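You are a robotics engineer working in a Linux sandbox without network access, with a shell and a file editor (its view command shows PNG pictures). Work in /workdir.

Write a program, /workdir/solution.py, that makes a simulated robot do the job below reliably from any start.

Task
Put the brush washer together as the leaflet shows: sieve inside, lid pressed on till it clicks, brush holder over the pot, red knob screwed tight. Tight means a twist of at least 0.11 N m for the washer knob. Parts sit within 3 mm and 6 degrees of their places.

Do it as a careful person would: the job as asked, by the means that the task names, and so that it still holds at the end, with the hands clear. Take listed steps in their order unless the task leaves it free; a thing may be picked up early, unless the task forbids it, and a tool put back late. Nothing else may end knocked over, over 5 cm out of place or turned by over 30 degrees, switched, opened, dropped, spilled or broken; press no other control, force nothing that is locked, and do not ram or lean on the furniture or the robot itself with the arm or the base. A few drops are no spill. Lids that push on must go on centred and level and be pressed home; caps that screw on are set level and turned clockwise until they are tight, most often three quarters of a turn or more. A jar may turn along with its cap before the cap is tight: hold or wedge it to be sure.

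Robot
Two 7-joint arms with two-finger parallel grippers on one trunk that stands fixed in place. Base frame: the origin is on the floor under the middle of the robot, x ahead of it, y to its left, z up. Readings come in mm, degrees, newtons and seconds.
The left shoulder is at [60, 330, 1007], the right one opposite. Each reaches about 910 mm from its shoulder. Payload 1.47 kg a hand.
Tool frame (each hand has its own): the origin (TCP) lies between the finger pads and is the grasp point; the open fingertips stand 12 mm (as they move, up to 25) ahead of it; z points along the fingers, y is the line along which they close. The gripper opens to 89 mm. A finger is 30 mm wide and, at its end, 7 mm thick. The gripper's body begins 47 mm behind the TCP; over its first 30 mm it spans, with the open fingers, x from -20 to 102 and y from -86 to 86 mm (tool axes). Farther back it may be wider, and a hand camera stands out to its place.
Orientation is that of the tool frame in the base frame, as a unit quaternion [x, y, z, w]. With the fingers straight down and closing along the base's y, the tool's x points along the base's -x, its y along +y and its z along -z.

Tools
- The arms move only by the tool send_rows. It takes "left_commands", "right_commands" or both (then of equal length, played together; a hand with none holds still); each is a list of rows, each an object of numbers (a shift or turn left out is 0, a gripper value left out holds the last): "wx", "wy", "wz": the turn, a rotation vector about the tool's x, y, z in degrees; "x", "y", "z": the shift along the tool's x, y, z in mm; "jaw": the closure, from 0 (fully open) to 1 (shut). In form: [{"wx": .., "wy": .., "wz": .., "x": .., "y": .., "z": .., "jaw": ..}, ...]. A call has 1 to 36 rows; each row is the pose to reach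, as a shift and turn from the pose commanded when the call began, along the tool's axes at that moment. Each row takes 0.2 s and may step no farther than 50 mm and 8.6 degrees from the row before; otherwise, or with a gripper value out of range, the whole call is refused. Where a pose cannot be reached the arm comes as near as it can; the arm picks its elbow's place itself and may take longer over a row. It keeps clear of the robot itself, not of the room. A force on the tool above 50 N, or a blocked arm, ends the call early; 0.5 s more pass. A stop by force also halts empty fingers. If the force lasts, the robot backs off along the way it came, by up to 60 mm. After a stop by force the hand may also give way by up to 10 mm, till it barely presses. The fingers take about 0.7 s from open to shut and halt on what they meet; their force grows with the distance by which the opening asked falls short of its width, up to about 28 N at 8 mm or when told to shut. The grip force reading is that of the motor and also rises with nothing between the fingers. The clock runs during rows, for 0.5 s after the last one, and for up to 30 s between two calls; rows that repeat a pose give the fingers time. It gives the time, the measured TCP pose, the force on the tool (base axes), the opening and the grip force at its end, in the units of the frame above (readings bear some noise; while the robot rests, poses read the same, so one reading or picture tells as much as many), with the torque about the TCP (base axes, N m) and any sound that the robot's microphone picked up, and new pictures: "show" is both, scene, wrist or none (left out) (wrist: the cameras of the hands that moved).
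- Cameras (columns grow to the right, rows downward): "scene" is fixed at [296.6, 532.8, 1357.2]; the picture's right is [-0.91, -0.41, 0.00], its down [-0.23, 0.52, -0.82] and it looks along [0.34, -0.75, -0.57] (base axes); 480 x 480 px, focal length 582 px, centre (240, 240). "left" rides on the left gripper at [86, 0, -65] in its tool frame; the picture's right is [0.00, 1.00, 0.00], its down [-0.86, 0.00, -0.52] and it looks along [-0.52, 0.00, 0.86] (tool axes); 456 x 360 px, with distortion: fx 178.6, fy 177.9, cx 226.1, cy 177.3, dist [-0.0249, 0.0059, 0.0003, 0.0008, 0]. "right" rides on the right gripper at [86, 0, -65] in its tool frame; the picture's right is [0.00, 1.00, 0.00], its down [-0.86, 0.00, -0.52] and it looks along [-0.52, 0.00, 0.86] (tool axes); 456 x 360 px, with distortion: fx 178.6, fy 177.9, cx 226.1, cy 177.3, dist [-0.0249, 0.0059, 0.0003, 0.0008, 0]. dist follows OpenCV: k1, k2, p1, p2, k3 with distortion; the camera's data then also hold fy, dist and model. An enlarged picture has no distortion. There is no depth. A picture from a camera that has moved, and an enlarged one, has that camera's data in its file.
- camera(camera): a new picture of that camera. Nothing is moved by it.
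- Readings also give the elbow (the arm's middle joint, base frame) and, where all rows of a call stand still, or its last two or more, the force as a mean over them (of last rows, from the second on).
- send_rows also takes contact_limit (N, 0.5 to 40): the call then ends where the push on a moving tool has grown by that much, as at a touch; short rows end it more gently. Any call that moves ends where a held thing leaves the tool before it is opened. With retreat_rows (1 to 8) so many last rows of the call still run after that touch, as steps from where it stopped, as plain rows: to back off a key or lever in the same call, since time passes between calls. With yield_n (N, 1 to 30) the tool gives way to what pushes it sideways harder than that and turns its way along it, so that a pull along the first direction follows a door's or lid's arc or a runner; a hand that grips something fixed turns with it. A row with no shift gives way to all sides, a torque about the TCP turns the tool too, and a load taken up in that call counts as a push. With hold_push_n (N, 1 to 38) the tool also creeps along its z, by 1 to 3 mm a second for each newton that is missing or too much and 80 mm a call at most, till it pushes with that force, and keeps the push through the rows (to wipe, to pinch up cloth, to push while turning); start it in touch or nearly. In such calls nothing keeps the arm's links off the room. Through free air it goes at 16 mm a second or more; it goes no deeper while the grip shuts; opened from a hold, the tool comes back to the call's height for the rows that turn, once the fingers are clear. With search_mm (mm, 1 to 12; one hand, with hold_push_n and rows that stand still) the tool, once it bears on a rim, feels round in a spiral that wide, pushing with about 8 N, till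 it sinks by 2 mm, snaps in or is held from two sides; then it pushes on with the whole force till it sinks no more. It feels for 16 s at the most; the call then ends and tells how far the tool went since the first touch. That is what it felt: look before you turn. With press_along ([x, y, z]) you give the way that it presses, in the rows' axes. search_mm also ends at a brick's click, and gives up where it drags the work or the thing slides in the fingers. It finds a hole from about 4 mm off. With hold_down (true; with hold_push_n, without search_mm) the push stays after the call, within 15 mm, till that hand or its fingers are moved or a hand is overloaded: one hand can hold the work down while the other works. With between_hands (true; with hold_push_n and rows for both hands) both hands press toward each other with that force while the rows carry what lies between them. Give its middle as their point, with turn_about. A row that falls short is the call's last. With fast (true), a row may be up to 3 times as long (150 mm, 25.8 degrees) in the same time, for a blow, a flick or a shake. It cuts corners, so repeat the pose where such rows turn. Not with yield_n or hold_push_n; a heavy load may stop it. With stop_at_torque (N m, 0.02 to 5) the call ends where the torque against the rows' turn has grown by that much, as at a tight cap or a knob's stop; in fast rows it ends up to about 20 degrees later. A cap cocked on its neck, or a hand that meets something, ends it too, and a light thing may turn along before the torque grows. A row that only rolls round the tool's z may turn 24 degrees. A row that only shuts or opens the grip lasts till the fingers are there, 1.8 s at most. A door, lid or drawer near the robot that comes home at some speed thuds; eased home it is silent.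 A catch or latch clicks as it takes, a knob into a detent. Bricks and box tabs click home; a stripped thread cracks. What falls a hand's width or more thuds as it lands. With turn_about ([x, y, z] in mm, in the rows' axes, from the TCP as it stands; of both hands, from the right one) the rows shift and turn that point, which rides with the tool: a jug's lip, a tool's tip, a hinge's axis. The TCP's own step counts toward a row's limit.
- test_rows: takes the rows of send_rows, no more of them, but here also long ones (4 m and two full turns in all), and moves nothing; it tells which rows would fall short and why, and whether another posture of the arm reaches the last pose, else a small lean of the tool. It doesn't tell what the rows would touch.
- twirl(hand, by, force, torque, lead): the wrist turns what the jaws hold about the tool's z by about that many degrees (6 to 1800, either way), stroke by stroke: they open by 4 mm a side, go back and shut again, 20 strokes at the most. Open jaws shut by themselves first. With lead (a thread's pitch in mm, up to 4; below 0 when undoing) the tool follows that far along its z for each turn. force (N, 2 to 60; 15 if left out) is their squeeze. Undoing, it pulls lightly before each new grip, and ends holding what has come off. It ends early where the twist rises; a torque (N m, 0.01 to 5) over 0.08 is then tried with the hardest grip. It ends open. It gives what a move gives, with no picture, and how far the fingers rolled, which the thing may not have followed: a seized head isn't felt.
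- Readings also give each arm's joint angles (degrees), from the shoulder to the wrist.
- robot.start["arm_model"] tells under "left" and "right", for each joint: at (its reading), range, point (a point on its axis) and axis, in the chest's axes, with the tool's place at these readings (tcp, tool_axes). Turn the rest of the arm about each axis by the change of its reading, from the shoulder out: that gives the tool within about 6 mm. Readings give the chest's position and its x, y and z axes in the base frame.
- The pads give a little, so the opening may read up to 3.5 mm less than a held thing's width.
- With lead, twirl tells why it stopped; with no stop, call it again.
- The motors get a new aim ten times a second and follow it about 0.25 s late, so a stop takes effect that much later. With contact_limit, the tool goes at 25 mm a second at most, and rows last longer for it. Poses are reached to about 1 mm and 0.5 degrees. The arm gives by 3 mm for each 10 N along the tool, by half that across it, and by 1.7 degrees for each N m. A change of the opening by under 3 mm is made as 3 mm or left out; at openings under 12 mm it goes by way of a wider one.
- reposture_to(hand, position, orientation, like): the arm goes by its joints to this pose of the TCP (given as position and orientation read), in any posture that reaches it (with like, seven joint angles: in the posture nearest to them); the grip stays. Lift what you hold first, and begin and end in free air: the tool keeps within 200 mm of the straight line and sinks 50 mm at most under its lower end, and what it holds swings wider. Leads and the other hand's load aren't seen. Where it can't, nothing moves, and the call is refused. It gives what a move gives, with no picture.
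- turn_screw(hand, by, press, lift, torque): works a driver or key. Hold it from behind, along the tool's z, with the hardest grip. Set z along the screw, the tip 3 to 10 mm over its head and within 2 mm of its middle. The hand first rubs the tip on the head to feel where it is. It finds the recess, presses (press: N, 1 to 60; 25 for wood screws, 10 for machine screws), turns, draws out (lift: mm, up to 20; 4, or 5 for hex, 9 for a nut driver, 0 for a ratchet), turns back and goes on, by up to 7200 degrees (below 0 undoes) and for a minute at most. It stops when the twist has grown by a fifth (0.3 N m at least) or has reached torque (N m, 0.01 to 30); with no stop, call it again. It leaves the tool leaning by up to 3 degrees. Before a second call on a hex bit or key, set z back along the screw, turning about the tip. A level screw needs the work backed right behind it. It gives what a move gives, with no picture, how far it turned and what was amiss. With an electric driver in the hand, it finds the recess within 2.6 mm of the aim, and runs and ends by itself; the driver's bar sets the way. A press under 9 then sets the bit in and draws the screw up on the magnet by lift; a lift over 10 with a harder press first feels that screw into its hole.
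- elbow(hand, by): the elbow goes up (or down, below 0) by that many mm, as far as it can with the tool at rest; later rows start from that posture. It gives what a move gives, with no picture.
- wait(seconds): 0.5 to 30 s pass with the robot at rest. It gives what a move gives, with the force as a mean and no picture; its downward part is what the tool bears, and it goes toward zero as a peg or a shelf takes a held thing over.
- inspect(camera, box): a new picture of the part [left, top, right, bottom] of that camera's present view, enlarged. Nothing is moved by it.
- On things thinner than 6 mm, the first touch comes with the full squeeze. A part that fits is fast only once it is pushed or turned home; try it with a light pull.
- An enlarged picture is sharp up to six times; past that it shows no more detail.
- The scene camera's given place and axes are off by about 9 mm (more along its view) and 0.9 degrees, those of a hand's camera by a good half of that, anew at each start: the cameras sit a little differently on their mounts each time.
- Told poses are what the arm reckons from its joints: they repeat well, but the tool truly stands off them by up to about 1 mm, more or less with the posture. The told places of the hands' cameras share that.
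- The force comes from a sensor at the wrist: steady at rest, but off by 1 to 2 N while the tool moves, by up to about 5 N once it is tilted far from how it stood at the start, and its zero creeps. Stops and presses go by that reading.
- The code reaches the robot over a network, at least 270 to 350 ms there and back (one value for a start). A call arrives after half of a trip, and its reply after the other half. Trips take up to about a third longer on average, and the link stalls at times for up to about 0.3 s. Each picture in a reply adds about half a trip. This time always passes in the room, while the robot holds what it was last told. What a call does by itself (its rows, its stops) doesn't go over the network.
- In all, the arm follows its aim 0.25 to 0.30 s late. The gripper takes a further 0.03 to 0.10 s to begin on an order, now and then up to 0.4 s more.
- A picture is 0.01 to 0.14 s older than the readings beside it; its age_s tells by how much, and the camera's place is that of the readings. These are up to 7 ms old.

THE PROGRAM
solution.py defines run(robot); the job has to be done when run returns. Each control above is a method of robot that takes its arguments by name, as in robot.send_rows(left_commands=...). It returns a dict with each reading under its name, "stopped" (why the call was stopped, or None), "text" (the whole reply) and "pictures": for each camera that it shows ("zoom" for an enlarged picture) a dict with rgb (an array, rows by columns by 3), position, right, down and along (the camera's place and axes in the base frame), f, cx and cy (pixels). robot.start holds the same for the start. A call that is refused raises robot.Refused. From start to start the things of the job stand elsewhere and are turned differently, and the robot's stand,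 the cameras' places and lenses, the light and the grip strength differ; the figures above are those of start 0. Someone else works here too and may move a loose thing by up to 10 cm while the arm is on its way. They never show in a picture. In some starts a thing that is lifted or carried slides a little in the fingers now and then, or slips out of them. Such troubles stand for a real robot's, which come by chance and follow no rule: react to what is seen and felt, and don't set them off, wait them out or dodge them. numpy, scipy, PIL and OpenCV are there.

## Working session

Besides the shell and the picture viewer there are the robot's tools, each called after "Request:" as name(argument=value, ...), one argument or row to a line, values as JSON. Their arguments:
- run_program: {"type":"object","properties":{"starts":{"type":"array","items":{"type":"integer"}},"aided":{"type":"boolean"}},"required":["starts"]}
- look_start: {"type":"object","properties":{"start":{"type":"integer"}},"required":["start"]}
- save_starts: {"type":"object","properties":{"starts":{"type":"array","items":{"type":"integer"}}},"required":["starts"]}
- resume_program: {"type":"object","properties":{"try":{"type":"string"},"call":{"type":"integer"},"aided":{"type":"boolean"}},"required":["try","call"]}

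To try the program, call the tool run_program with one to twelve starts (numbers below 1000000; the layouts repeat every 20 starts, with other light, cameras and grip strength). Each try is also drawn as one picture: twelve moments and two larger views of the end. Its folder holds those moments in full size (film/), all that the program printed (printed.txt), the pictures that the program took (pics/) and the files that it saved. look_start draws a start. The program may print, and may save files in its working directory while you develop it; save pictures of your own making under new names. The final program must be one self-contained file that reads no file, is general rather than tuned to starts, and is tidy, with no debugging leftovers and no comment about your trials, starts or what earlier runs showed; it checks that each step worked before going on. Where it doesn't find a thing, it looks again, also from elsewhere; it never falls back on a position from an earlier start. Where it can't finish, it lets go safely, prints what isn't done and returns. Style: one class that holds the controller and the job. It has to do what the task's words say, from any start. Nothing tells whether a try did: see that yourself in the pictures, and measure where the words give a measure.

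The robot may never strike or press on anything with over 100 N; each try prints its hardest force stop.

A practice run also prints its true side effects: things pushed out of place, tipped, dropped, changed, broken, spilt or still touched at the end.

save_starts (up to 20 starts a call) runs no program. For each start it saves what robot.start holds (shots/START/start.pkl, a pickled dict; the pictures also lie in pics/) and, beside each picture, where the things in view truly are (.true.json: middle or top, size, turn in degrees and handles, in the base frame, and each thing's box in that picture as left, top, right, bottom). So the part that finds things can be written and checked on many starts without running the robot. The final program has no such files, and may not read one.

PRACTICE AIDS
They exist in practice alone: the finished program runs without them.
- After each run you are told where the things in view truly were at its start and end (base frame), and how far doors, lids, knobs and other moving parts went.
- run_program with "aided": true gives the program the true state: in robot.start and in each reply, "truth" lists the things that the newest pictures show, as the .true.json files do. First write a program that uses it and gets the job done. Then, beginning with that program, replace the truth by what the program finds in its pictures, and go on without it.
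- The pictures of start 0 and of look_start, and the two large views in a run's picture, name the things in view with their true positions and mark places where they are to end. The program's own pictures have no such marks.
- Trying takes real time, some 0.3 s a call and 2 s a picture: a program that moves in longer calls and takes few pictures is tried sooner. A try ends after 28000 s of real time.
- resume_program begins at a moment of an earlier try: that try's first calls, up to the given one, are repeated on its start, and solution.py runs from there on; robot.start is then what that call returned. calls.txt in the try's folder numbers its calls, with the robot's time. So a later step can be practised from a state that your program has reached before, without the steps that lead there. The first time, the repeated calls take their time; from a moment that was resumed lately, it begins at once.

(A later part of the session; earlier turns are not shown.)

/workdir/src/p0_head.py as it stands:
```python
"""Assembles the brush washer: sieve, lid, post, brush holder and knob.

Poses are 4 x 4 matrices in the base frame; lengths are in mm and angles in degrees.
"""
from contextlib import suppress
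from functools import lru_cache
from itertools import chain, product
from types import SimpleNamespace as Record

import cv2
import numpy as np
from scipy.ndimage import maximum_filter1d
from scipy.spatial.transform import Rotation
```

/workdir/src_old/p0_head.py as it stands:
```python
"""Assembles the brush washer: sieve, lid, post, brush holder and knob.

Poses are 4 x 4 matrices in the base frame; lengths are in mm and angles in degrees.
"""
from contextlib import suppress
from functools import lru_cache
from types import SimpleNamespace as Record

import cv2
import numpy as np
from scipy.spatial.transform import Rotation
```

```bash
cd /workdir && cat src/c4_find.py
```

```text
    # ---- finding things ----

    def measure(self, name, views, guesses, slack, blurs, pivot=(0, 0, 0)):
        """The thing fitted to the views from the best of these guesses."""
        others = self.bodies([name])
        trials = [fit(views, form_of(name, guess), guess, slack, blurs, others, pivot) for guess in guesses]
        for trial in trials:
            trial.rank = trial.score * trial.seen / (trial.seen + 10)
            if name in MARKS and (len(trials) > 1 or name in self.astray):
                marks, weight = MARKS[name]
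                trial.rank *= 1 - weight * (1 - fit(trial.views, marks, trial.pose, [0.01] * 6, [1], others).score)
            if name in self.astray and name not in self.fitted:
                trial.rank *= 1 - min(self.misfit(name, trial.pose) / 40, 0.4)
                trial.rank *= min(tint(trial.views, name, trial.pose, others) / 0.6, 1) * min(trial.seen / 80, 1)
        return max(trials, key=lambda trial: trial.rank)

    def misfit(self, name, pose):
        """By how much a part would hang in the air on one side, or stick in other things."""
        points = apply(pose, THINGS[name].form.cloud)
        gaps = np.min([points[:, 2] - TABLE, *(distance(form, apply(inv(place), points))
                                               for form, place in self.bodies([name]))], axis=0)
        sides = (points - middle(name, pose)) @ ring(1, 0).T > -2
        return max(max(gaps[side].min() for side in sides.T) - 3, -gaps.min() - 4, 0)

    def pinpoint(self, name, views, guesses, slack, pivot=(0, 0, 0)):
        """A fine fit, begun again from poses round the first guess if it leaves edges unexplained."""
        trials = [self.measure(name, views, guesses, slack, blurs, pivot) for blurs in (BLURS, BLURS[3:])]
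        if max(trial.score for trial in trials) < 0.72:
            steps = [(3.5 * x, 3.5 * y, 0, 0, 0, 0) for x, y, _ in ring(1, 0, 6)]
            steps += [(0, 0, 0, 0, 0, yaw) for yaw in (-4, 4) if name in ("pot", "holder")]
            starts = [nudged(guesses[0], np.array(step)) for step in steps]
            trials.append(self.measure(name, views, starts, slack, BLURS[2:], pivot))
        return max(trials, key=lambda trial: trial.score)

    def lay_flat(self, name, pose):
        return settled(name, pose, self.floor(middle(name, pose)))

    def recognise(self, name, views, area=WORK_AREA, least=0.27):
        """Searches an area for a thing: upright, or in any pose if it has gone astray."""
        astray, rests, floor, slack = name in self.astray, [np.eye(4)], TABLE, [5, 5, 0.6, 0.1, 0.1, 4]
        if name in PARTS:
            area = np.clip(area[0], *self.depth()), area[1]
            floor, slack = TABLE + 5, [5, 5, 4, 3, 3, 4]
        if astray:
            rests, slack = rests * (name != "post") + THINGS[name].falls, [5, 5, 4, 6, 6, 8]
        found = candidates(views, name, rests, area, floor)
        if astray and "pot" in self.poses and all(
                low - 100 < at < high + 100 for at, (low, high) in zip(self.poses["pot"][:2, 3], area)):
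            for height in ON_THE_POT:
                found += candidates(views, name, rests, around(self.poses["pot"][:3, 3], 110), TABLE + height)
        trials, found = [], sorted(found, key=lambda each: -each[0])
        for likeness, pose in found[:20 if astray else 3]:
            guesses = [pose, pose @ turn(z=180)] if name in ("board", "holder") else [pose]
            trials.append(self.measure(name, views, guesses, slack, (4, 3, 2, 1.5, 1), THINGS[name].middle * astray))
            trials[-1].rank *= likeness ** 0.5
        best = max(trials, key=lambda trial: trial.rank)
        if astray:
            guesses = look_alikes(name, best.pose)
            flats = [self.lay_flat(name, pose) for pose in guesses + [pose for _, pose in found[:5]]]
            best = max(self.measure(name, views, guesses, slack, (3, 2, 1.5, 1), THINGS[name].middle),
                       self.measure(name, views, flats, [5, 5, 0.6, 0.5, 0.5, 4], (4, 3, 2, 1.5, 1)),
                       key=lambda trial: trial.rank)
        return best if best.rank > least else None

    def survey(self, count):
        """Looks at the table with both hands, from other places each time, and notes where things are."""
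        x, y = [(450, 200), (400, 260), (500, 150)][count % 3]
        for hand in [] if self.held else sorted(HANDS, key=lambda hand: HANDS[hand] * self.tool(hand)[1, 3]):
            self.travel(hand, shift(x, HANDS[hand] * y - 20, 1080) @ turn(z=HANDS[hand] * 5) @ DOWN, 89)
            if self.mount[hand] is CAMERA:
                self.calibrate(hand)
        spans = [(-440, -130), (-180, 130), (80, 400)] if self.poses else [(-430, 20), (-60, 390)]
        views = [self.look(hand, list(product(self.depth(), span, [TABLE])), 0) for hand in HANDS for span in spans]
        views = [view for view in views if view]
        for view in views:
            view.slack = 0.7, 0.25
        for name in ["pot"] if self.held else ["board", "pot", "post", "sieve", "lid", "holder", "knob"]:
            if name in self.fitted:
                continue
            found = self.find_in_place(name, views) or self.recognise(name, views)
            if found:
                self.note(name, found.pose)
            elif name in PARTS:
                self.poses.pop(name, None)

    def find_in_place(self, name, views):
        """Looks for the post in its block, and for a part that has gone astray in its seat."""
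        guesses = []
        if name == "post" and "board" in self.poses:
            guesses += leanings(self.poses["board"] @ BLOCK, 4.5, 8 * (name in self.astray))
        if name in self.astray and "pot" in self.poses:
            guesses.append(self.seat(name) @ PARTS[name].resting)
        found = guesses and self.measure(name, views, guesses, [3, 3, 1, 1, 1, 3], (3, 2, 1.5, 1))
        return found if found and found.score > (0.62 if name in self.astray else 0.45) else None

    def note(self, name, pose):
        """Notes a thing's pose: nothing sinks into the table, and what is fitted goes with the pot."""
        if name in PARTS:
            points = apply(pose, THINGS[name].form.cloud)
            pose = shift(z=max(0, np.max(self.floor(points, margin=5) - points[:, 2]))) @ pose
        else:
            pose = shift(*pose[:2, 3], TABLE) @ turn(z=heading(pose))
        for part in self.fitted * (name == "pot"):
            self.poses[part] = pose @ inv(self.poses["pot"]) @ self.poses[part]
        self.poses[name] = pose

    def floor(self, points, margin=0):
        """The height of the board or the table under points."""
        local = apply(inv(self.poses.get("board", shift(z=TABLE))), points)
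        return TABLE + 6 * np.all(np.abs(local[..., :2]) < (145 - margin, 100 - margin), axis=-1)

    def in_sight(self, hand, tool, points, gap):
        """The share of the points that the hand's camera would see from this tool pose."""
        camera, load = tool @ self.mount[hand], self.load(hand)
        bodies = [(hand_shape(round(gap)), tool), *self.bodies()]
        if load:
            bodies.append((THINGS[load.name].form, tool @ load.pose))
        local = apply(inv(camera), points)
        inside = np.all(np.abs(local[:, :2]) < local[:, 2:] * (1.1, 0.9), axis=1)
        return np.mean(inside & unhidden(points, camera[:3, 3], bodies))

    def two_views(self, hand, station, points, margin, gap=None):
        """Views of the points, and of the load's foot, from two places; the last is near the station."""
        ahead = turn(z=heading(station @ turn(z=90)) - 90)[:3, :2]
        poses = np.array([shift(z=rise) @ shift(*ahead @ step) @ station
                          for rise in (0, 40) for step in SIDESTEPS])
        opening = gap or self.gap(hand)
        sights = np.array([self.in_sight(hand, pose, points, opening) for pose in poses])
        merits = (np.minimum(self.postures(hand, poses)[1], 4) + 20 * sights / (sights.max() + 0.01)
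                  + 3 * np.minimum(self.room(hand, poses, opening, load=self.load(hand)), 10))
        places = poses[:, :3, 3]
        if self.held:
            merits -= 0.15 * np.maximum(np.abs((poses @ self.held.pose)[:, 0, 3] - np.mean(self.depth())) - 40, 0)
        last = np.argmax(merits - 0.1 * np.linalg.norm(places - places[0], axis=1))
        apart = np.linalg.norm((places - places[last])[:, :2], axis=1)
        first = np.argmax(merits + 0.3 * np.minimum(apart, 60) - 0.02 * places[:, 2])
        views = []
        for pose in poses[[first, last]]:
            self.travel(hand, pose, gap)
            foot = apply(self.load_pose(), PARTS[self.held.name].foot) if self.held else points
            views.append(self.look(hand, np.vstack([points, foot]), margin))
        return [view for view in views if view]

    def look_over(self, name, spot):
        """Looks from above for a part round a spot, and notes how it lies; tells whether it is there."""
        spot = np.r_[np.clip(spot[0], self.depth()[0] + 40, self.depth()[1] - 40), spot[1], TABLE + 10]
        places = [shift(*spot) @ turn(z=yaw) for yaw in range(0, 360, 30)]
        for height in range(110, 270, 50):
            over = Record(pose=shift(35, 0, height) @ DOWN, width=65)
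            stances = {hand: self.stance(hand, over, places, [], self.wind(hand), 0) for hand in HANDS}
            if any(stances.values()):
                hand = self.choose_hand(stances)
                views = self.two_views(hand, stances[hand].tool, spot + ring(90, 0, 16), 30, 89)
                found = self.find_in_place(name, views) or self.recognise(name, views, around(spot, 150), 0.44)
                if found:
                    self.note(name, found.pose)
                return bool(found)
        return False

    def find_again(self, name):
        """Searches for a part that has gone astray: where it seems to be, then round where it was last."""
        spots = [middle(name, self.poses[name])] if name in self.poses else []
        if name in self.last_place:
            spots += [self.last_place[name] + step for step in ((30, 0, 0), (0, 130, 0), (0, -130, 0))]
        if not any(self.look_over(name, spot) for spot in spots):
            raise Setback(f"the {name} is not to be found")

    def choose_hand(self, stances):
        """Picks the hand that has the easier stance and the shorter way, and parks the other one."""
        hand = min(filter(stances.get, HANDS), key=lambda hand: (
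            stances[hand].cost + 0.05 * np.linalg.norm(offset(self.tool(hand), stances[hand].tool)[:3])))
        self.park(OTHER[hand])
        return hand

    def examine(self, name, route):
        """Looks closely at a loose part from where it will be taken, and notes its pose."""
        pose, centre = self.poses[name], THINGS[name].middle
        views = self.two_views(route.hand, backed(route.take.tool, HOVER), apply(pose, THINGS[name].form.cloud),
                               12, route.take.opening)
        guesses = look_alikes(name, pose) if name == "knob" or name in self.astray else [pose]
        if name in LEANS:
            guesses += leanings(settled(name, pose, TABLE + 5), *LEANS[name])
        found = self.measure(name, views, guesses, [8, 8, 5, 8, 8, 6], BLURS, centre)
        give = 0.7 if name == "post" else 0.15
        guesses = look_alikes(name, found.pose) if name in self.astray else [found.pose]
        flat = self.pinpoint(name, views, [self.lay_flat(name, each) for each in guesses],
                             [3, 3, 0.3, give, give, 3])
        if flat.score > found.score - 0.05:
            found = flat
        if found.score < 0.5:
            raise Setback(f"the {name} is not where it was")
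        self.note(name, found.pose)
        self.last_place[name] = middle(name, found.pose)

    def locate_pot(self, views):
        found = self.pinpoint("pot", views, [self.poses["pot"]], [5, 5, 0.3, 0.1, 0.1, 3])
        if found.score < 0.55:
            raise Setback("the pot is not where it was")
        self.note("pot", found.pose)
        return found.pose

    def locate_post(self, views):
        """Measures the post's top; the post stands loosely in its socket."""
        found = self.pinpoint("post", views, [self.poses["post"]], [2, 2, 0.3, 0.7, 0.7, 1.5])
        if found.score < 0.45:
            raise Setback("the post is not where it was")
        self.note("post", found.pose)
        return found.pose

    def check_load(self, views=()):
        """Measures how the part lies in the fingers now; it may have slid down or swung in them."""
        load, hand_form = self.held, self.hand_body(self.held.hand)[0]
        form, tool = THINGS[load.name].form, self.tool(load.hand)
        level = turn(y=-np.degrees(np.arctan2(-tool[2, 0], -tool[2, 2])))
        views = [self.look(load.hand, apply(self.load_pose(), form.cloud), 12), *views]
        if load.name == "post" and load.name in self.astray:
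            views.append(self.look(load.hand, apply(self.load_pose(), POST_TOP)))
        riding = [Record(**{**vars(view), "pose": level @ self.mount[load.hand], "hands": [(hand_form, level)],
                            "slack": (0.01, 0.01)}) for view in views if view]
        pose, pads = level @ load.pose, level @ shift(z=fingertip(load.gap) - 8)
        overlap = apply(level, hand_form.cloud)[:, 2].max() - apply(pose, form.cloud)[:, 2].min()
        best = Record(rank=0)
        for tilt, slide in product((0, -10, 10), np.arange(0, max(overlap, 1), 4)):
            guess = shift(z=slide) @ pads @ turn(y=tilt) @ inv(pads) @ pose
            trial = fit(riding, form_of(load.name, self.load_pose()), guess,
                        [0.8, 0.4, 2, 0.5, 2.5, 0.5, 0.04 if load.name == "lid" else 1e-4], BLURS[2:],
                        pivot=apply(inv(pose), pads[:3, 3]))
            trial.rank = trial.score * trial.seen / (trial.seen + 10) - 0.06 * bool(tilt or slide)
            best = max(best, trial, key=lambda trial: trial.rank)
            if best.rank > 0.8:
                break
        if best.rank < 0.33:
            raise Setback(f"the {load.name} is not to be seen in the fingers")
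        load.pose, load.gap = inv(level) @ best.pose, self.gap(load.hand)
        return riding, best

    def off_seat(self, name, pose):
        """How far the part's foot is beside its seat, how far over it, and how much it leans."""
        foot = PARTS[name].foot.mean(0)
        miss = apply(pose, foot) - apply(self.seat(name), foot)
        return np.linalg.norm(miss[:2]), miss[2], lean(pose)

    def sits_right(self, name):
        aside, over, tilt = self.off_seat(name, self.poses[name])
        yaw = wrap(heading(self.poses[name]) - heading(self.poses["pot"])) * (name == "holder")
        return aside < 6 and abs(over) < PARTS[name].home + 2 and tilt < 13 and abs(yaw) < 10

    def check_assembly(self, hand, name):
        """Looks at the pot and a part on it; tells whether the part sits in its place."""
        points = np.vstack([apply(self.poses[each], THINGS[each].form.cloud) for each in ("pot", name)])
        views = self.two_views(hand, self.tool(hand), points, 8)
        self.locate_pot(views)
        found = self.pinpoint(name, views, [self.poses[name]], [2, 2, 3, 3, 3, 3], PARTS[name].foot.mean(0))
        self.poses[name] = found.pose
        return found.score > 0.4 and self.sits_right(name)
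```

```bash
cd /workdir && cat src/c5_job.py tail.py devh.py e5.py e8.py
```

```text
    # ---- handling ----

    def load_pose(self):
        return self.tool(self.held.hand) @ self.held.pose

    def tool_for(self, place, rise=0.0):
        """The tool pose that holds the load so far over this place."""
        return shift(z=rise) @ place @ inv(self.held.pose)

    def reach_round(self, hand, tool, opening):
        """Brings the open fingers down round a part."""
        self.travel(hand, backed(tool, HOVER - 5), opening)
        for by in 12, 0:
            if self.creep(hand, backed(tool, by), 4, contact_limit=6)["stopped"]:
                raise Setback("something is in the way of the fingers")
        if not self.near(hand, tool, 3):
            raise Setback(f"the {hand} arm fell short")

    def pick_up(self, name, route):
        hand, tool = route.hand, route.take.tool
        self.reach_round(hand, tool, route.take.opening)
        if self.open_to(hand, 0)["stopped"] or not max(route.width - 4.5, 1) < self.gap(hand) < route.width + 2:
            self.open_to(hand, route.take.opening)
            raise Setback(f"the fingers missed the {name}")
        centring = shift(y=-(inv(self.tool(hand)) @ tool)[1, 3])
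        self.held = Record(name=name, hand=hand, pose=centring @ inv(self.tool(hand)) @ route.take.place,
                           width=route.width, gap=self.gap(hand), setbacks=0)
        del self.poses[name]
        try:
            self.lift_clear()
        except Setback:
            self.put_down_here()
            raise

    def lift_clear(self):
        """Lifts the load until it is seen to hang clear of all that it stood on or in."""
        hand, form = self.held.hand, THINGS[self.held.name].form
        for count in range(4):
            for rise in range(0, 120, 5):
                pose = shift(z=rise) @ self.load_pose()
                gaps = [separation((form, pose), other) for other in self.bodies()]
                if min(*gaps, apply(pose, form.cloud)[:, 2].min() - TABLE) > (12 if count else 18):
                    break
            if count and not rise:
                return
            self.check_move(hand, self.move(hand, shift(z=rise) @ self.tool(hand)))
            self.check_load()
        raise Setback(f"the {self.held.name} does not come free")

    def release(self):
        load = self.held
        self.poses[load.name], self.held = self.load_pose(), None
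        self.last_place[load.name] = middle(load.name, self.poses[load.name])
        self.open_to(load.hand, load.width + FINGER_ROOM)
        self.draw_back(load.hand)

    def draw_back(self, hand):
        goal = backed(self.tool(hand), HOVER)
        if self.move(hand, goal)["stopped"]:
            self.move(hand, goal)

    def still_held(self):
        """Shuts the fingers again; tells whether the load is between them."""
        self.open_to(self.held.hand, 0)
        self.held.gap = self.gap(self.held.hand)
        return self.held.gap > 1

    def put_down_here(self):
        """Lowers what is in the fingers till it or they bear on something, and lets go."""
        hand, tool = self.held.hand, self.tool(self.held.hand)
        if self.still_held():
            self.creep(hand, shift(z=TABLE - tool[2, 3]) @ tool, 1.5, contact_limit=4)
        self.astray.add(self.held.name)
        self.release()

    def set_down(self, place):
        """Puts the load down on the board, or the post back into its block."""
        hand, in_block = self.held.hand, self.held.name == "post" and lean(place) < 1
        self.travel(hand, self.tool_for(place, 45 if in_block else 25))
        self.check_load()
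        self.creep(hand, self.tool_for(place, 32 if in_block else 5), 3, contact_limit=6)
        self.creep(hand, self.tool_for(place, -14), 0.8, contact_limit=4)
        if not (in_block and self.slide_home(place, 25)):
            self.astray.add(self.held.name)
        self.release()

    # ---- the job ----

    def seat(self, name):
        return self.poses["pot"] @ PARTS[name].seat

    def line_up(self, spin):
        """Holds the load over its base and looks at both; gives its place, turned by spin."""
        name, hand = self.held.name, self.held.hand
        part, on_pot = PARTS[name], PARTS[name].base == "pot"
        mouth = apply(self.poses["pot"] if on_pot else self.seat("post"), part.mouth)
        views = self.two_views(hand, self.tool_for(self.seat(name) @ spin, part.entry + 25), mouth, 14)
        self.check_load(views)
        if on_pot:
            return self.locate_pot(views) @ part.seat @ spin
        top = apply(self.locate_post(views), (0, 0, 160)) - apply(self.seat("post"), (0, 0, 160))
        return shift(*top) @ self.seat(name) @ spin

    def height_over(self, place):
        foot = PARTS[self.held.name].foot.mean(0)
        return apply(self.load_pose(), foot)[2] - apply(place, foot)[2]

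    def touch_down(self, place):
        """Lowers the load toward its place until it bears on something."""
        hand, part = self.held.hand, PARTS[self.held.name]
        self.travel(hand, self.tool_for(place, part.entry + 22))
        for height, step in (part.entry + 12, 10), (part.entry + 6, 3):
            self.check_move(hand, self.creep(hand, self.tool_for(place, height), step, contact_limit=6))
        if not self.creep(hand, self.tool_for(place, -8), 1.2, contact_limit=4)["stopped"]:
            raise Setback(f"nothing takes the {self.held.name}")
        self.check_move(hand, {"stopped": None})

    def slide_home(self, place, entry):
        """Feels round where the load has caught, entry over its place; tells whether it is home.

        It is first tried step by step along the line of sight, in which the camera tells places
        least well. That spares it the rubbing, which may swing it in the fingers or drag the post.
        """
        hand, home = self.held.hand, PARTS[self.held.name].home
        ahead = unit(np.cross(UP, self.tool(hand)[:3, 1]))
        for step in () if self.held.name == "lid" else (1.7, -1.7, 3.4, -3.4, 5.1, -5.1, 0):
            if self.height_over(place) > entry - 3:
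                aim = shift(*step * ahead) @ place
                self.follow(hand, [shift(z=5) @ self.tool(hand), self.tool_for(aim, entry + 6)])
                self.creep(hand, self.tool_for(aim, -8), 1.2, contact_limit=4)
        if self.height_over(place) > max(entry - 6, home):
            self.press(hand, 8, 0.4, search_mm=3.5)
        if home < self.height_over(place) < entry - 5:
            self.press(hand, 10, 4, yield_n=2)
        return self.height_over(place) <= home

    def snap_home(self, place, feel):
        """Presses the lid, harder once it is over the rim; tells whether it clicked."""
        hand = self.held.hand
        if feel:
            self.slide_home(place, PARTS["lid"].entry)
        for force in 12, 24, 38:
            if not self.clicked and (force < 30 or self.height_over(place) <= PARTS["lid"].home):
                self.press(hand, force, 3)
        self.press(hand, 1, 2)
        self.note("pot", shift(*(self.load_pose() - place)[:2, 3] * self.clicked) @ self.poses["pot"])
        return self.clicked

    def fit_load(self, spin):
        """Puts the load into its seat and lets go."""
        name, hand, part = self.held.name, self.held.hand, PARTS[self.held.name]
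        for attempt in range(3):
            place = self.line_up(spin)
            self.touch_down(place)
            if self.snap_home(place, attempt > 0) if name == "lid" else self.slide_home(place, part.entry):
                break
            rise = max(part.entry + 15 - self.height_over(place), 5)
            self.check_move(hand, self.move(hand, shift(z=rise) @ self.tool(hand)))
        else:
            raise Setback(f"the {name} won't go in")
        self.release()
        self.poses[name] = self.seat(name) @ spin @ part.resting
        self.fitted.append(name)
        if not self.check_assembly(hand, name):
            self.fitted.remove(name)
            raise Setback(f"the {name} does not sit right")

    def fetch(self, name):
        """Finds out just how the part lies and picks it up; gives the route that it is to go."""
        route = self.plan(name)
        for _ in range(3):
            hand = route.hand
            self.park(OTHER[hand])
            self.examine(name, route)
            route = self.plan(name, favoured=hand)
            if route.hand == hand:
                self.pick_up(name, route)
                return route
        raise Setback(f"neither hand is right for the {name}")

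    def install(self, name):
        """Takes a part from where and how it lies to its seat, putting it down on the way if need be."""
        for _ in range(8):
            if not self.held and name in self.astray:
                self.find_again(name)
                if self.sits_right(name) and (name != "lid" or self.clicked):
                    self.fitted.append(name)
                    return
            route = self.plan(name, self.held.setbacks < 2) if self.held else self.fetch(name)
            if route.seated:
                self.fit_load(inv(self.seat(name)) @ route.put.place)
                return
            self.set_down(route.put.place)
        raise Setback(f"the {name} can't be brought to the pot")

    def twirl(self, hand, tool, by, torque):
        """Turns the knob and brings the hand back to its axis; tells whether the twist rose."""
        reply = self.call("twirl", hand=hand, by=by, force=20, torque=torque, lead=float(np.sign(by)))
        self.move(hand, shift(*tool[:3, 3]) @ turn(z=heading(self.tool(hand)) + 180) @ DOWN)
        return "twist" in (reply["stopped"] or "")

    def tighten(self):
        """Runs the knob down its thread and tightens it."""
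        grip = PARTS["knob"].holds[0].grips[0]
        place = shift(*apply(self.poses["post"], (0, 0, 160))[:2], self.seat("knob")[2, 3] + 3)
        stances = {hand: self.stance(hand, grip, turns("knob", place), ["knob", "post"], 0) for hand in HANDS}
        if not any(stances.values()):
            raise Setback("no way to reach the knob")
        hand = self.choose_hand(stances)
        tool = stances[hand].tool
        views = self.two_views(hand, backed(tool, HOVER - 20), apply(self.seat("post"), POST_TOP), 16,
                               grip.width + FINGER_ROOM)
        found = self.pinpoint("knob", views, [self.poses["knob"]], [3, 3, 2, 1, 1, 1])
        if found.score < 0.4:
            self.fitted.remove("knob")
            raise Setback("the knob is not where it was")
        tool[:2, 3] = apply(found.pose, (0, 0, 7))[:2]
        self.reach_round(hand, tool, grip.width + FINGER_ROOM)
        tight = (any(self.twirl(hand, tool, 720, 0.07) for _ in range(5))
                 and any(self.twirl(hand, tool, 60, TIGHT) for _ in range(6)))
        self.open_to(hand, grip.width + FINGER_ROOM)
        self.draw_back(hand)
        self.poses["knob"] = shift(z=-3) @ place
        self.poses["holder"] = self.seat("holder")
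        if not self.check_assembly(hand, "knob") or not tight:
            self.fitted.remove("knob")
            raise Setback("the knob did not come tight")
        if self.off_seat("knob", self.poses["knob"])[1] > 3.5:
            raise Setback("the knob is not down")
        self.tight = True

    def withdraw(self):
        """After a setback: finds out whether the load is still there, and raises the hands."""
        if self.held:
            self.held.setbacks += 1
            if self.held.setbacks > 3 or not self.still_held():
                self.put_down_here()
        for hand in HANDS:
            if self.tool(hand)[2, 3] < 960:
                self.draw_back(hand)

    def finish(self):
        """Puts down what is still held, takes the hands away and tells what is not done."""
        with suppress(Setback):
            if self.held:
                self.set_down(self.plan(self.held.name, to_seat=False).put.place)
        with suppress(Setback):
            if self.held:
                self.put_down_here()
            for hand in HANDS:
                self.park(hand)
        for name in PARTS:
            if name not in self.fitted:
                print(f"Not done: the {name} is not fitted.")
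        print("Done: the brush washer is put together." if self.tight else "Not done: the knob is not tight.")

    def do_job(self):
        for count in range(24):
            name = None
            try:
                self.survey(count)
                for name in PARTS:
                    if name not in self.fitted:
                        self.install(name)
                self.tighten()
                break
            except Setback as setback:
                print(f"Looking again: {setback}.")
                self.astray |= {name} - {None}
                with suppress(Setback):
                    self.withdraw()
        self.finish()


def run(robot):
    Washer(robot).do_job()


import pickle,time,traceback,os
np.set_printoptions(precision=2,suppress=True,linewidth=200)
DUMP=True
NAMES={'brush washer pot':'pot','washer sieve':'sieve','washer post':'post','brush holder':'holder','splash lid':'lid','washer knob':'knob','washer parts board':'board'}
def draw(view,bodies,others=()):
    im=np.clip(view.rgb,0,255).astype(np.uint8).copy()
    for b in bodies:
        p,w=visible_edges(view,b.form,b.pose,list(others))
        for u in project(view,apply(b.pose,p))[0]: cv2.circle(im,tuple(np.round(u*8).astype(int)),6,(0,255,0),-1,cv2.LINE_AA,3)
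    return im[::-1,::-1]
def pstr(P): return f"{P[0,3]:.1f},{P[1,3]:.1f},{P[2,3]:.1f} y{heading(P):.1f} l{lean(P):.1f}"
class Dev(Washer):
    def __init__(self,robot):
        self.logf=open('log.txt','w'); self.ncall=0; self.nim=0; self.surveying=False
        if 'arm_model' in robot.start and not RESUME: super().__init__(robot)
        else:
            st=pickle.load(open(RESUME,'rb')); self.__dict__.update(st); self.robot=robot; self.readings.update(robot.start)
            for h in HANDS:
                if np.allclose(self.mount[h],CAMERA): self.mount[h]=CAMERA
        me=self; self.seen_truth=[]; self.all_truth={}
        class Count:
            Refused=robot.Refused
            def __getattr__(s,n):
                def f(**k):
                    me.ncall+=1; r=getattr(robot,n)(**k)
                    if r.get('truth'): me.seen_truth=r['truth']; me.all_truth.update({t['name']:t for t in r['truth']})
                    return r
                return f
        self.robot=Count()
    def true(self,name,pose):
        for t in self.all_truth.values():
            if NAMES.get(t['name'])==name:
                c={'pot':(0,0,39),'sieve':(0,0,44),'lid':(0,0,14.5),'post':(0,0,83),'holder':(0,-6,6),'knob':(0,0,7),'board':(0,0,15.5)}[name]
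                return f"ERR {apply(pose,c)-t['centre']} yaw {wrap(heading(pose)-t['yaw'],THINGS[name].period or 1e-3):.1f} tilt {t.get('tilt')}"
        return ''
    def tell(self,*names):
        self.look(self.held.hand if self.held else 'right',apply(self.poses['pot'],ring(70,100)),20)
        self.log('TRUTH',[(NAMES[t['name']],t['centre'],t['yaw'],t['tilt']) for t in self.seen_truth if NAMES.get(t['name']) in names])
    def log(self,*a): print(f"[{self.ncall} t{self.readings['time']:.0f}]",*a,file=self.logf,flush=True)
    def save(self,tag):
        st={k:v for k,v in self.__dict__.items() if k not in('robot','logf','rng')}
        st['readings']={k:v for k,v in st['readings'].items() if k!='pictures'}
        pickle.dump(st,open(f'state_{tag}.pkl','wb')); self.log('SAVED',tag)
    def dump(self,kind,name,views,body,guess,others=()):
        if not DUMP: return
        vs=[Record(**{**{k:x for k,x in vars(v).items() if k not in('colours','open')},'rgb':v.rgb.astype(np.float16),'slopes':None}) for v in views]
        T=[t for t in self.seen_truth if NAMES.get(t['name'])==name]
        pickle.dump(dict(kind=kind,name=name,views=vs,pose=body.pose,guess=guess,others=others,truth=T,tools={h:self.tool(h) for h in HANDS},hand=self.held and self.held.hand),open(f'd{self.nim:03d}_{kind}_{name}.pkl','wb'))
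    def pic(self,tag,views,body,others=()):
        self.nim+=1
        cv2.imwrite(f'f{self.nim:03d}_{tag}.jpg',np.hstack([draw(v,[body],others) for v in views])[...,::-1])
    def call(self,control,**a):
        r=super().call(control,**a)
        snd={k:v for k,v in r.items() if 'sound' in k or 'heard' in k}
        extra=[l[:150] for l in r['text'].split('\n') if not l.startswith(('left','right','time','chest','stopped in','stops so','heard'))]
        if control=='elbow': extra.append(f"by {a['by']:.0f} -> {r[a['hand']+'_elbow']} {r[a['hand']+'_joint angles']}")
        if 'hold_push_n' in a: extra.append(f"push {a['hold_push_n']}")
        extra=[l.replace('tool went since the first touch','went') for l in extra if not l.startswith('stopped')]
        if control!='inspect' and (r.get('stopped') or snd or extra or control!='send_rows'):
            h=a.get('hand') or ('left' if 'left_commands' in a else 'right')
            self.log('  call',control,h,(r.get('stopped') or '').split('): ')[-1][:44],snd or '',extra or '','F',r.get(h+'_force'),'at',pstr(self.tool(h)),'gap',self.gap(h),*(['h %.1f'%(apply(self.load_pose(),PARTS[self.held.name].foot.mean(0))-apply(self.seat(self.held.name),PARTS[self.held.name].foot.mean(0)))[2]] if self.held else []))
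        return r
    def survey(self,*a):
        self.surveying=True
        try: super().survey(*a)
        finally: self.surveying=False
        self.log('survey',' | '.join(n+' '+pstr(p) for n,p in self.poses.items()))
    def measure(self,*a):
        b=super().measure(*a)
        if not self.surveying and not getattr(self,'pinning',0): self.report('measure',a[0],a[1],a[2],b)
        return b
    def pinpoint(self,*a):
        self.pinning=1
        try: b=super().pinpoint(*a)
        finally: self.pinning=0
        self.report('pin',a[0],a[1],a[2],b); return b
    def recognise(self,name,views,*a):
        self.pinning=1; t=time.time()
        try: b=super().recognise(name,views,*a)
        finally: self.pinning=0
        if name in self.astray or not b:
            if b: self.pic('rec_'+name,views,b,self.bodies([name]))
            self.dumpv('rec',name,views)
            self.log('recognise',name,*([f'f{self.nim} score {b.score:.2f} rank {b.rank:.2f}',pstr(b.pose),self.true(name,b.pose)] if b else ['NONE']),f'{time.time()-t:.0f}s')
        return b
    def dumpv(self,kind,name,views):
        vs=[Record(**{**{k:x for k,x in vars(v).items() if k not in('colours','open')},'rgb':v.rgb.astype(np.float16),'slopes':None}) for v in views]
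        pickle.dump(dict(name=name,views=vs,poses=self.poses,fitted=self.fitted,truth=list(self.all_truth.values())),open(f'{kind}{self.ncall:03d}_{name}.pkl','wb'))
    def report(self,kind,name,views,guesses,b):
        self.pic(name,views,b,self.bodies([name]))
        if name in self.astray: self.dump('fit',name,views,b,guesses[0],self.bodies([name]))
        self.log(kind,name,f'f{self.nim} score {b.score:.2f} n{b.seen}',pstr(b.pose),'moved',offset(guesses[0],b.pose).round(1),self.true(name,b.pose))
    def check_load(self,*a):
        before=self.held.pose; riding,b=super().check_load(*a)
        self.pic('held',riding,b)
        if self.held.name in self.astray or b.score<.7: self.dump('held',self.held.name,riding,b,before)
        self.log('held',f'f{self.nim} score {b.score:.2f} n{b.seen} moved',offset(before,self.held.pose).round(1),self.true(self.held.name,self.load_pose()))
        return riding,b
    def plan(self,name,*a,**k):
        t=time.time(); r=super().plan(name,*a,**k)
        self.log('plan',name,r.hand,f'cost {r.cost:.0f} take',pstr(r.take.tool) if hasattr(r.take,'tool') else 'held','put',pstr(r.put.tool),'' if r.seated else 'RELAY '+pstr(r.put.place),f'{time.time()-t:.1f}s'); return r
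    def slide_home(self,place,*a):
        ok=super().slide_home(place,*a); e=offset(place,self.load_pose()); self.log('INSERT',self.held.name,ok,f'h {self.height_over(place):.1f}',e); return ok
    def snap_home(self,place,*a):
        ok=super().snap_home(place,*a); e=offset(place,self.load_pose()); self.log('SNAP',self.held.name,ok,f'h {self.height_over(place):.1f}',e); return ok
    def check_assembly(self,hand,name):
        r=super().check_assembly(hand,name); self.log('ASSEMBLY',name,r,np.array(self.off_seat(name,self.poses[name]))); return r
    def install(self,name):
        self.save('before_'+name); super().install(name)
    def tighten(self):
        self.save('before_tighten'); super().tighten()
    def withdraw(self):
        import sys
        self.log('SETBACK',sys.exc_info()[1],'joints',self.readings['right_joint angles'],self.readings['left_joint angles']); super().withdraw()
    def way(self,hand,goal,gap):
        w=super().way(hand,goal,gap)
        if w.fault>5.5: self.log('way fault',hand,f'{w.fault:.1f}',pstr(goal))
        return w
def still(w,h,n,**k):
    r=w.call('send_rows',**{h+'_commands':[{'z':0.0}]*n},**k)
    w.log('still',k,pstr(w.tool(h)),r[h+'_force'],r[h+'_moment'],'gap',w.gap(h),r['stopped'],[l for l in r['text'].split('\n') if not l.startswith(('left','right','time','chest'))],[k for k in r if not k.startswith(('left','right','time','chest'))]); return r
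import builtins
def print(*a,**k):
    if 'file' in k or not str(a[0]).startswith(('Looking','Not done: the')): builtins.print(*a,**k)
class Short(Dev):
    def withdraw(self):
        super().withdraw(); self.nset=getattr(self,'nset',0)+1
        if self.nset>=8: raise KeyboardInterrupt
    def swing_to(self,hand,goal):
        j=self.joints(hand)[5]; r=super().swing_to(hand,goal)
        if j*self.postures(hand,goal)[0][0,5]<0 or j<0: self.log('SWING',hand,r,pstr(goal),self.joints(hand))
        return r
RESUME=None
def run(robot):
    w=Short(robot)
    try: w.do_job()
    except KeyboardInterrupt: w.log('GAVE UP')
    except Exception: traceback.print_exc(); w.log('CRASH',traceback.format_exc())
    w.log('END',w.fitted,w.tight)
RESUME=None
WHICH=["knob"]*3
class Drop(Dev):
    def pick_up(self,name,route):
        self.skipn=99; super().pick_up(name,route); self.skipn=int(self.rng.choice([0,0,0,0,1]))
    def follow(self,hand,poses,gap=None,**limits):
        L=self.load(hand)
        if L and L.name in self.todrop and not limits and gap is None and np.linalg.norm((poses[-1]-self.tool(hand))[:2,3])>15:
          self.skipn-=1
          if self.skipn<0:
            self.todrop.remove(L.name)
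            k=int(self.rng.integers(1,len(poses)+1)); poses=poses[:k+2][:21]
            steps=[inv(self.tool(hand))@p for p in poses]
            rows=[dict(zip(("x","y","z","wx","wy","wz"),np.r_[s[:3,3],rotvec(s)].tolist())) for s in steps]
            for r in rows[max(len(rows)-3,0):]: r['jaw']=1-(L.width+14)/89
            self.call('send_rows',**{hand+'_commands':rows}); self.log('DROP',L.name,k,pstr(self.load_pose()))
            self.call('wait',seconds=0.5)
            r=super().follow(hand,[self.tool(hand)],gap=0); r['stopped']='left the tool'; return r
        return super().follow(hand,poses,gap,**limits)
    def withdraw(self):
        super().withdraw(); self.nset=getattr(self,'nset',0)+1
        if self.nset>=11: raise KeyboardInterrupt
def run(robot):
    w=Drop(robot); w.rng=np.random.default_rng(int(abs(robot.start['left_position'][0]*10+robot.start['right_position'][1]*10+robot.start['pictures']['left']['rgb'].sum()%1000)))
    w.todrop=list(WHICH) if not RESUME else []
    try: w.do_job()
    except KeyboardInterrupt: w.log('GAVE UP')
    except Exception: traceback.print_exc(); w.log('CRASH',traceback.format_exc())
    w.log('END',w.fitted,w.tight)
```

```bash
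cd /workdir && cat lg.sh sm.py dv.py t_held.py; ls runs/033_start3 | head -80
```

```text
#!/bin/bash
# lg.sh RUN_startS [grep -v pattern]
grep -v "call inspect\|SAVED\|way fault right 1.0\|${2:-zzzz}" /workdir/runs/$1/log.txt | sed 's/the force on the tool changed by as much as/TOUCH/; s/it sank and bears again, or is held from two/SANK/; s/send_rows //; s/  */ /g; s/the twist at the wrist rose to the torque as/TWIST/' | cut -c1-${W:-200}
"""sm.py RUN : one short report per try"""
import sys,glob,re
for d in sorted(glob.glob(f'runs/{sys.argv[1]}_*'),key=lambda d:int(d.split('start')[-1])):
    try: L=open(d+'/log.txt').read().split('\n')
    except FileNotFoundError: print(d,open(d+'/printed.txt').read()[:600]); continue
    out=[]
    for l in L:
        if any(k in l for k in('SETBACK','CRASH','END ','RELAY','left the tool','thud','False h','DROP','SWING')):
            l=re.sub(r' joints .*','',l); l=re.sub(r'F \[.*?\] ','',l); l=re.sub(r'; the commanded.*?( at |$)',r'\1',l); l=re.sub(r'stopped in row.*','',l)
            out.append(re.sub(' +',' ',l)[:130])
        m=re.match(r'(\[.*?\]) (recognise|pin) (\w+) (f\d+) score (\S+).*? l(\S+) .*ERR \[(.*?)\].*tilt (\d+)',l)
        if m and (max(abs(float(x)) for x in m[7].split())>8 or abs(float(m[6])-int(m[8]))>15): out.append(f'{m[1]} {m[2]} {m[3]} {m[4]} s{m[5]} l{m[6]}/{m[8]} ERR {m[7]}')
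        if 'NONE' in l: out.append(l)
        m=re.match(r'(\[.*?\]) held f\d+ score (\S+) n\d+ moved \[(.*?)\]',l)
        if m:
            v=[float(x) for x in m[3].split()]
            if max(map(abs,v))>3 or float(m[2])<.6: out.append(f'{m[1]} held {m[2]} {[round(x,1) for x in v]}')
    print(d[5:],*(out if len(out)<26 else out[:22]+['...']+out[-3:]),sep='\n   ')
import pickle,sys,time,glob,numpy as np
from PIL import Image
exec(''.join(open(f).read() for f in ['/workdir/src/p0_head.py','/workdir/src/p1_geom.py','/workdir/src/p1b_const.py']+sorted(glob.glob('/workdir/src/p[2-9]_*.py'))))
np.set_printoptions(precision=2,suppress=True,linewidth=170)
NAMES={'brush washer pot':'pot','washer sieve':'sieve','washer post':'post','brush holder':'holder','splash lid':'lid','washer knob':'knob','washer parts board':'board','brush washer leaflet':'leaflet'}
def truth(T):
    out={}
    for t in T:
        if t['name'] in NAMES:
            n=NAMES[t['name']]; P=shift(t['centre'][0],t['centre'][1],round(t['centre'][2]-t['size'][2]/2))@turn(z=t['yaw'])
            out[n]=P@shift(0,6,0) if n=='holder' else P
    return out
def revive(v):
    v.rgb=v.rgb.astype(np.float32); v.slopes=[cv2.Sobel(v.rgb,cv2.CV_32F,x,1-x,scale=1/8) for x in(1,0)]; v.colours=colour_maps(v.rgb); v.open=None; return v
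def draw(view,bodies,scale=1,others=()):
    im=cv2.resize(np.clip(view.rgb.astype(np.float32),0,255).astype(np.uint8),None,fx=scale,fy=scale,interpolation=cv2.INTER_CUBIC)
    for b in bodies:
        p,w=visible_edges(view,b.form,b.pose,[(o.form,o.pose) for o in bodies if o is not b]+list(others))
        for u in (project(view,apply(b.pose,p))[0]+.5)*scale-.5: cv2.circle(im,tuple(np.round(u*8).astype(int)),5,(0,255,0),-1,cv2.LINE_AA,3)
    return im
def sheet(ims,out,cols=4,rot=True):
    h=max(i.shape[0] for i in ims); w=max(i.shape[1] for i in ims)
    W=np.zeros((h*((len(ims)+cols-1)//cols),w*min(cols,len(ims)),3),np.uint8)
    for k,i in enumerate(ims): W[k//cols*h:k//cols*h+i.shape[0],k%cols*w:k%cols*w+i.shape[1]]=i[::-1,::-1] if rot else i
    Image.fromarray(W).save(out)
from dv import *
import collections
FP={'holder':(50.55,0,0)}
res=collections.defaultdict(list)
for f in sorted(glob.glob('runs/011_*/d*_held_*.pkl'),key=lambda f:f.split('_')[-1]+f):
    d=pickle.load(open(f,'rb')); n=d['name']; V=[revive(v) for v in d['views']]; g=d['guess']
    b=fit(V,THINGS[n].form,g,[0.4,0.4,2,0.5,2.5,0.5,0.05 if n=='lid' else 0.02],(2,1.2,0.7,0.4,0.3),pivot=apply(inv(g),(0,0,8)))
    p=FP.get(n,(0,0,0)); tool=d['tools'][d['hand']]; t=d['truth'][0]
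    c={'sieve':(0,0,44),'lid':(0,0,14.5),'post':(0,0,83),'holder':(0,-6,6),'knob':(0,0,7)}[n]
    err=(apply(tool@b.pose,c)-t['centre'])@tool[:3,:3]
    print(f[14:-4].replace('_held',''),f'{b.score:.2f} st{b.stretch*100:.1f} mv',apply(b.pose,p)-apply(g,p),offset(g,b.pose)[3:],'err',err)
calls.txt
d004_held_sieve.pkl
d024_held_post.pkl
d027_fit_post.pkl
d032_fit_post.pkl
d038_fit_knob.pkl
d040_fit_knob.pkl
d041_fit_knob.pkl
d042_held_knob.pkl
d043_held_knob.pkl
d044_fit_post.pkl
d046_fit_knob.pkl
d047_fit_knob.pkl
d049_fit_knob.pkl
f001_sieve.jpg
f002_sieve.jpg
f003_held.jpg
f004_held.jpg
f005_pot.jpg
f006_pot.jpg
f007_sieve.jpg
f008_lid.jpg
f009_lid.jpg
f010_held.jpg
f011_held.jpg
f012_pot.jpg
f013_held.jpg
f014_pot.jpg
f015_pot.jpg
f016_lid.jpg
f017_post.jpg
f018_post.jpg
f019_held.jpg
f020_held.jpg
f021_pot.jpg
f022_held.jpg
f023_pot.jpg
f024_held.jpg
f025_pot.jpg
f026_pot.jpg
f027_post.jpg
f028_holder.jpg
f029_holder.jpg
f030_held.jpg
f031_held.jpg
f032_post.jpg
f033_pot.jpg
f034_holder.jpg
f035_knob.jpg
f036_knob.jpg
f037_rec_knob.jpg
f038_knob.jpg
f039_rec_knob.jpg
f040_knob.jpg
f041_knob.jpg
f042_held.jpg
f043_held.jpg
f044_post.jpg
f045_pot.jpg
f046_knob.jpg
f047_knob.jpg
f048_pot.jpg
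f049_knob.jpg
film
film.png
log.txt
pics
printed.txt
rec194_knob.pkl
rec199_knob.pkl
solution.py
state_before_holder.pkl
state_before_knob.pkl
state_before_lid.pkl
state_before_post.pkl
state_before_sieve.pkl
state_before_tighten.pkl
```

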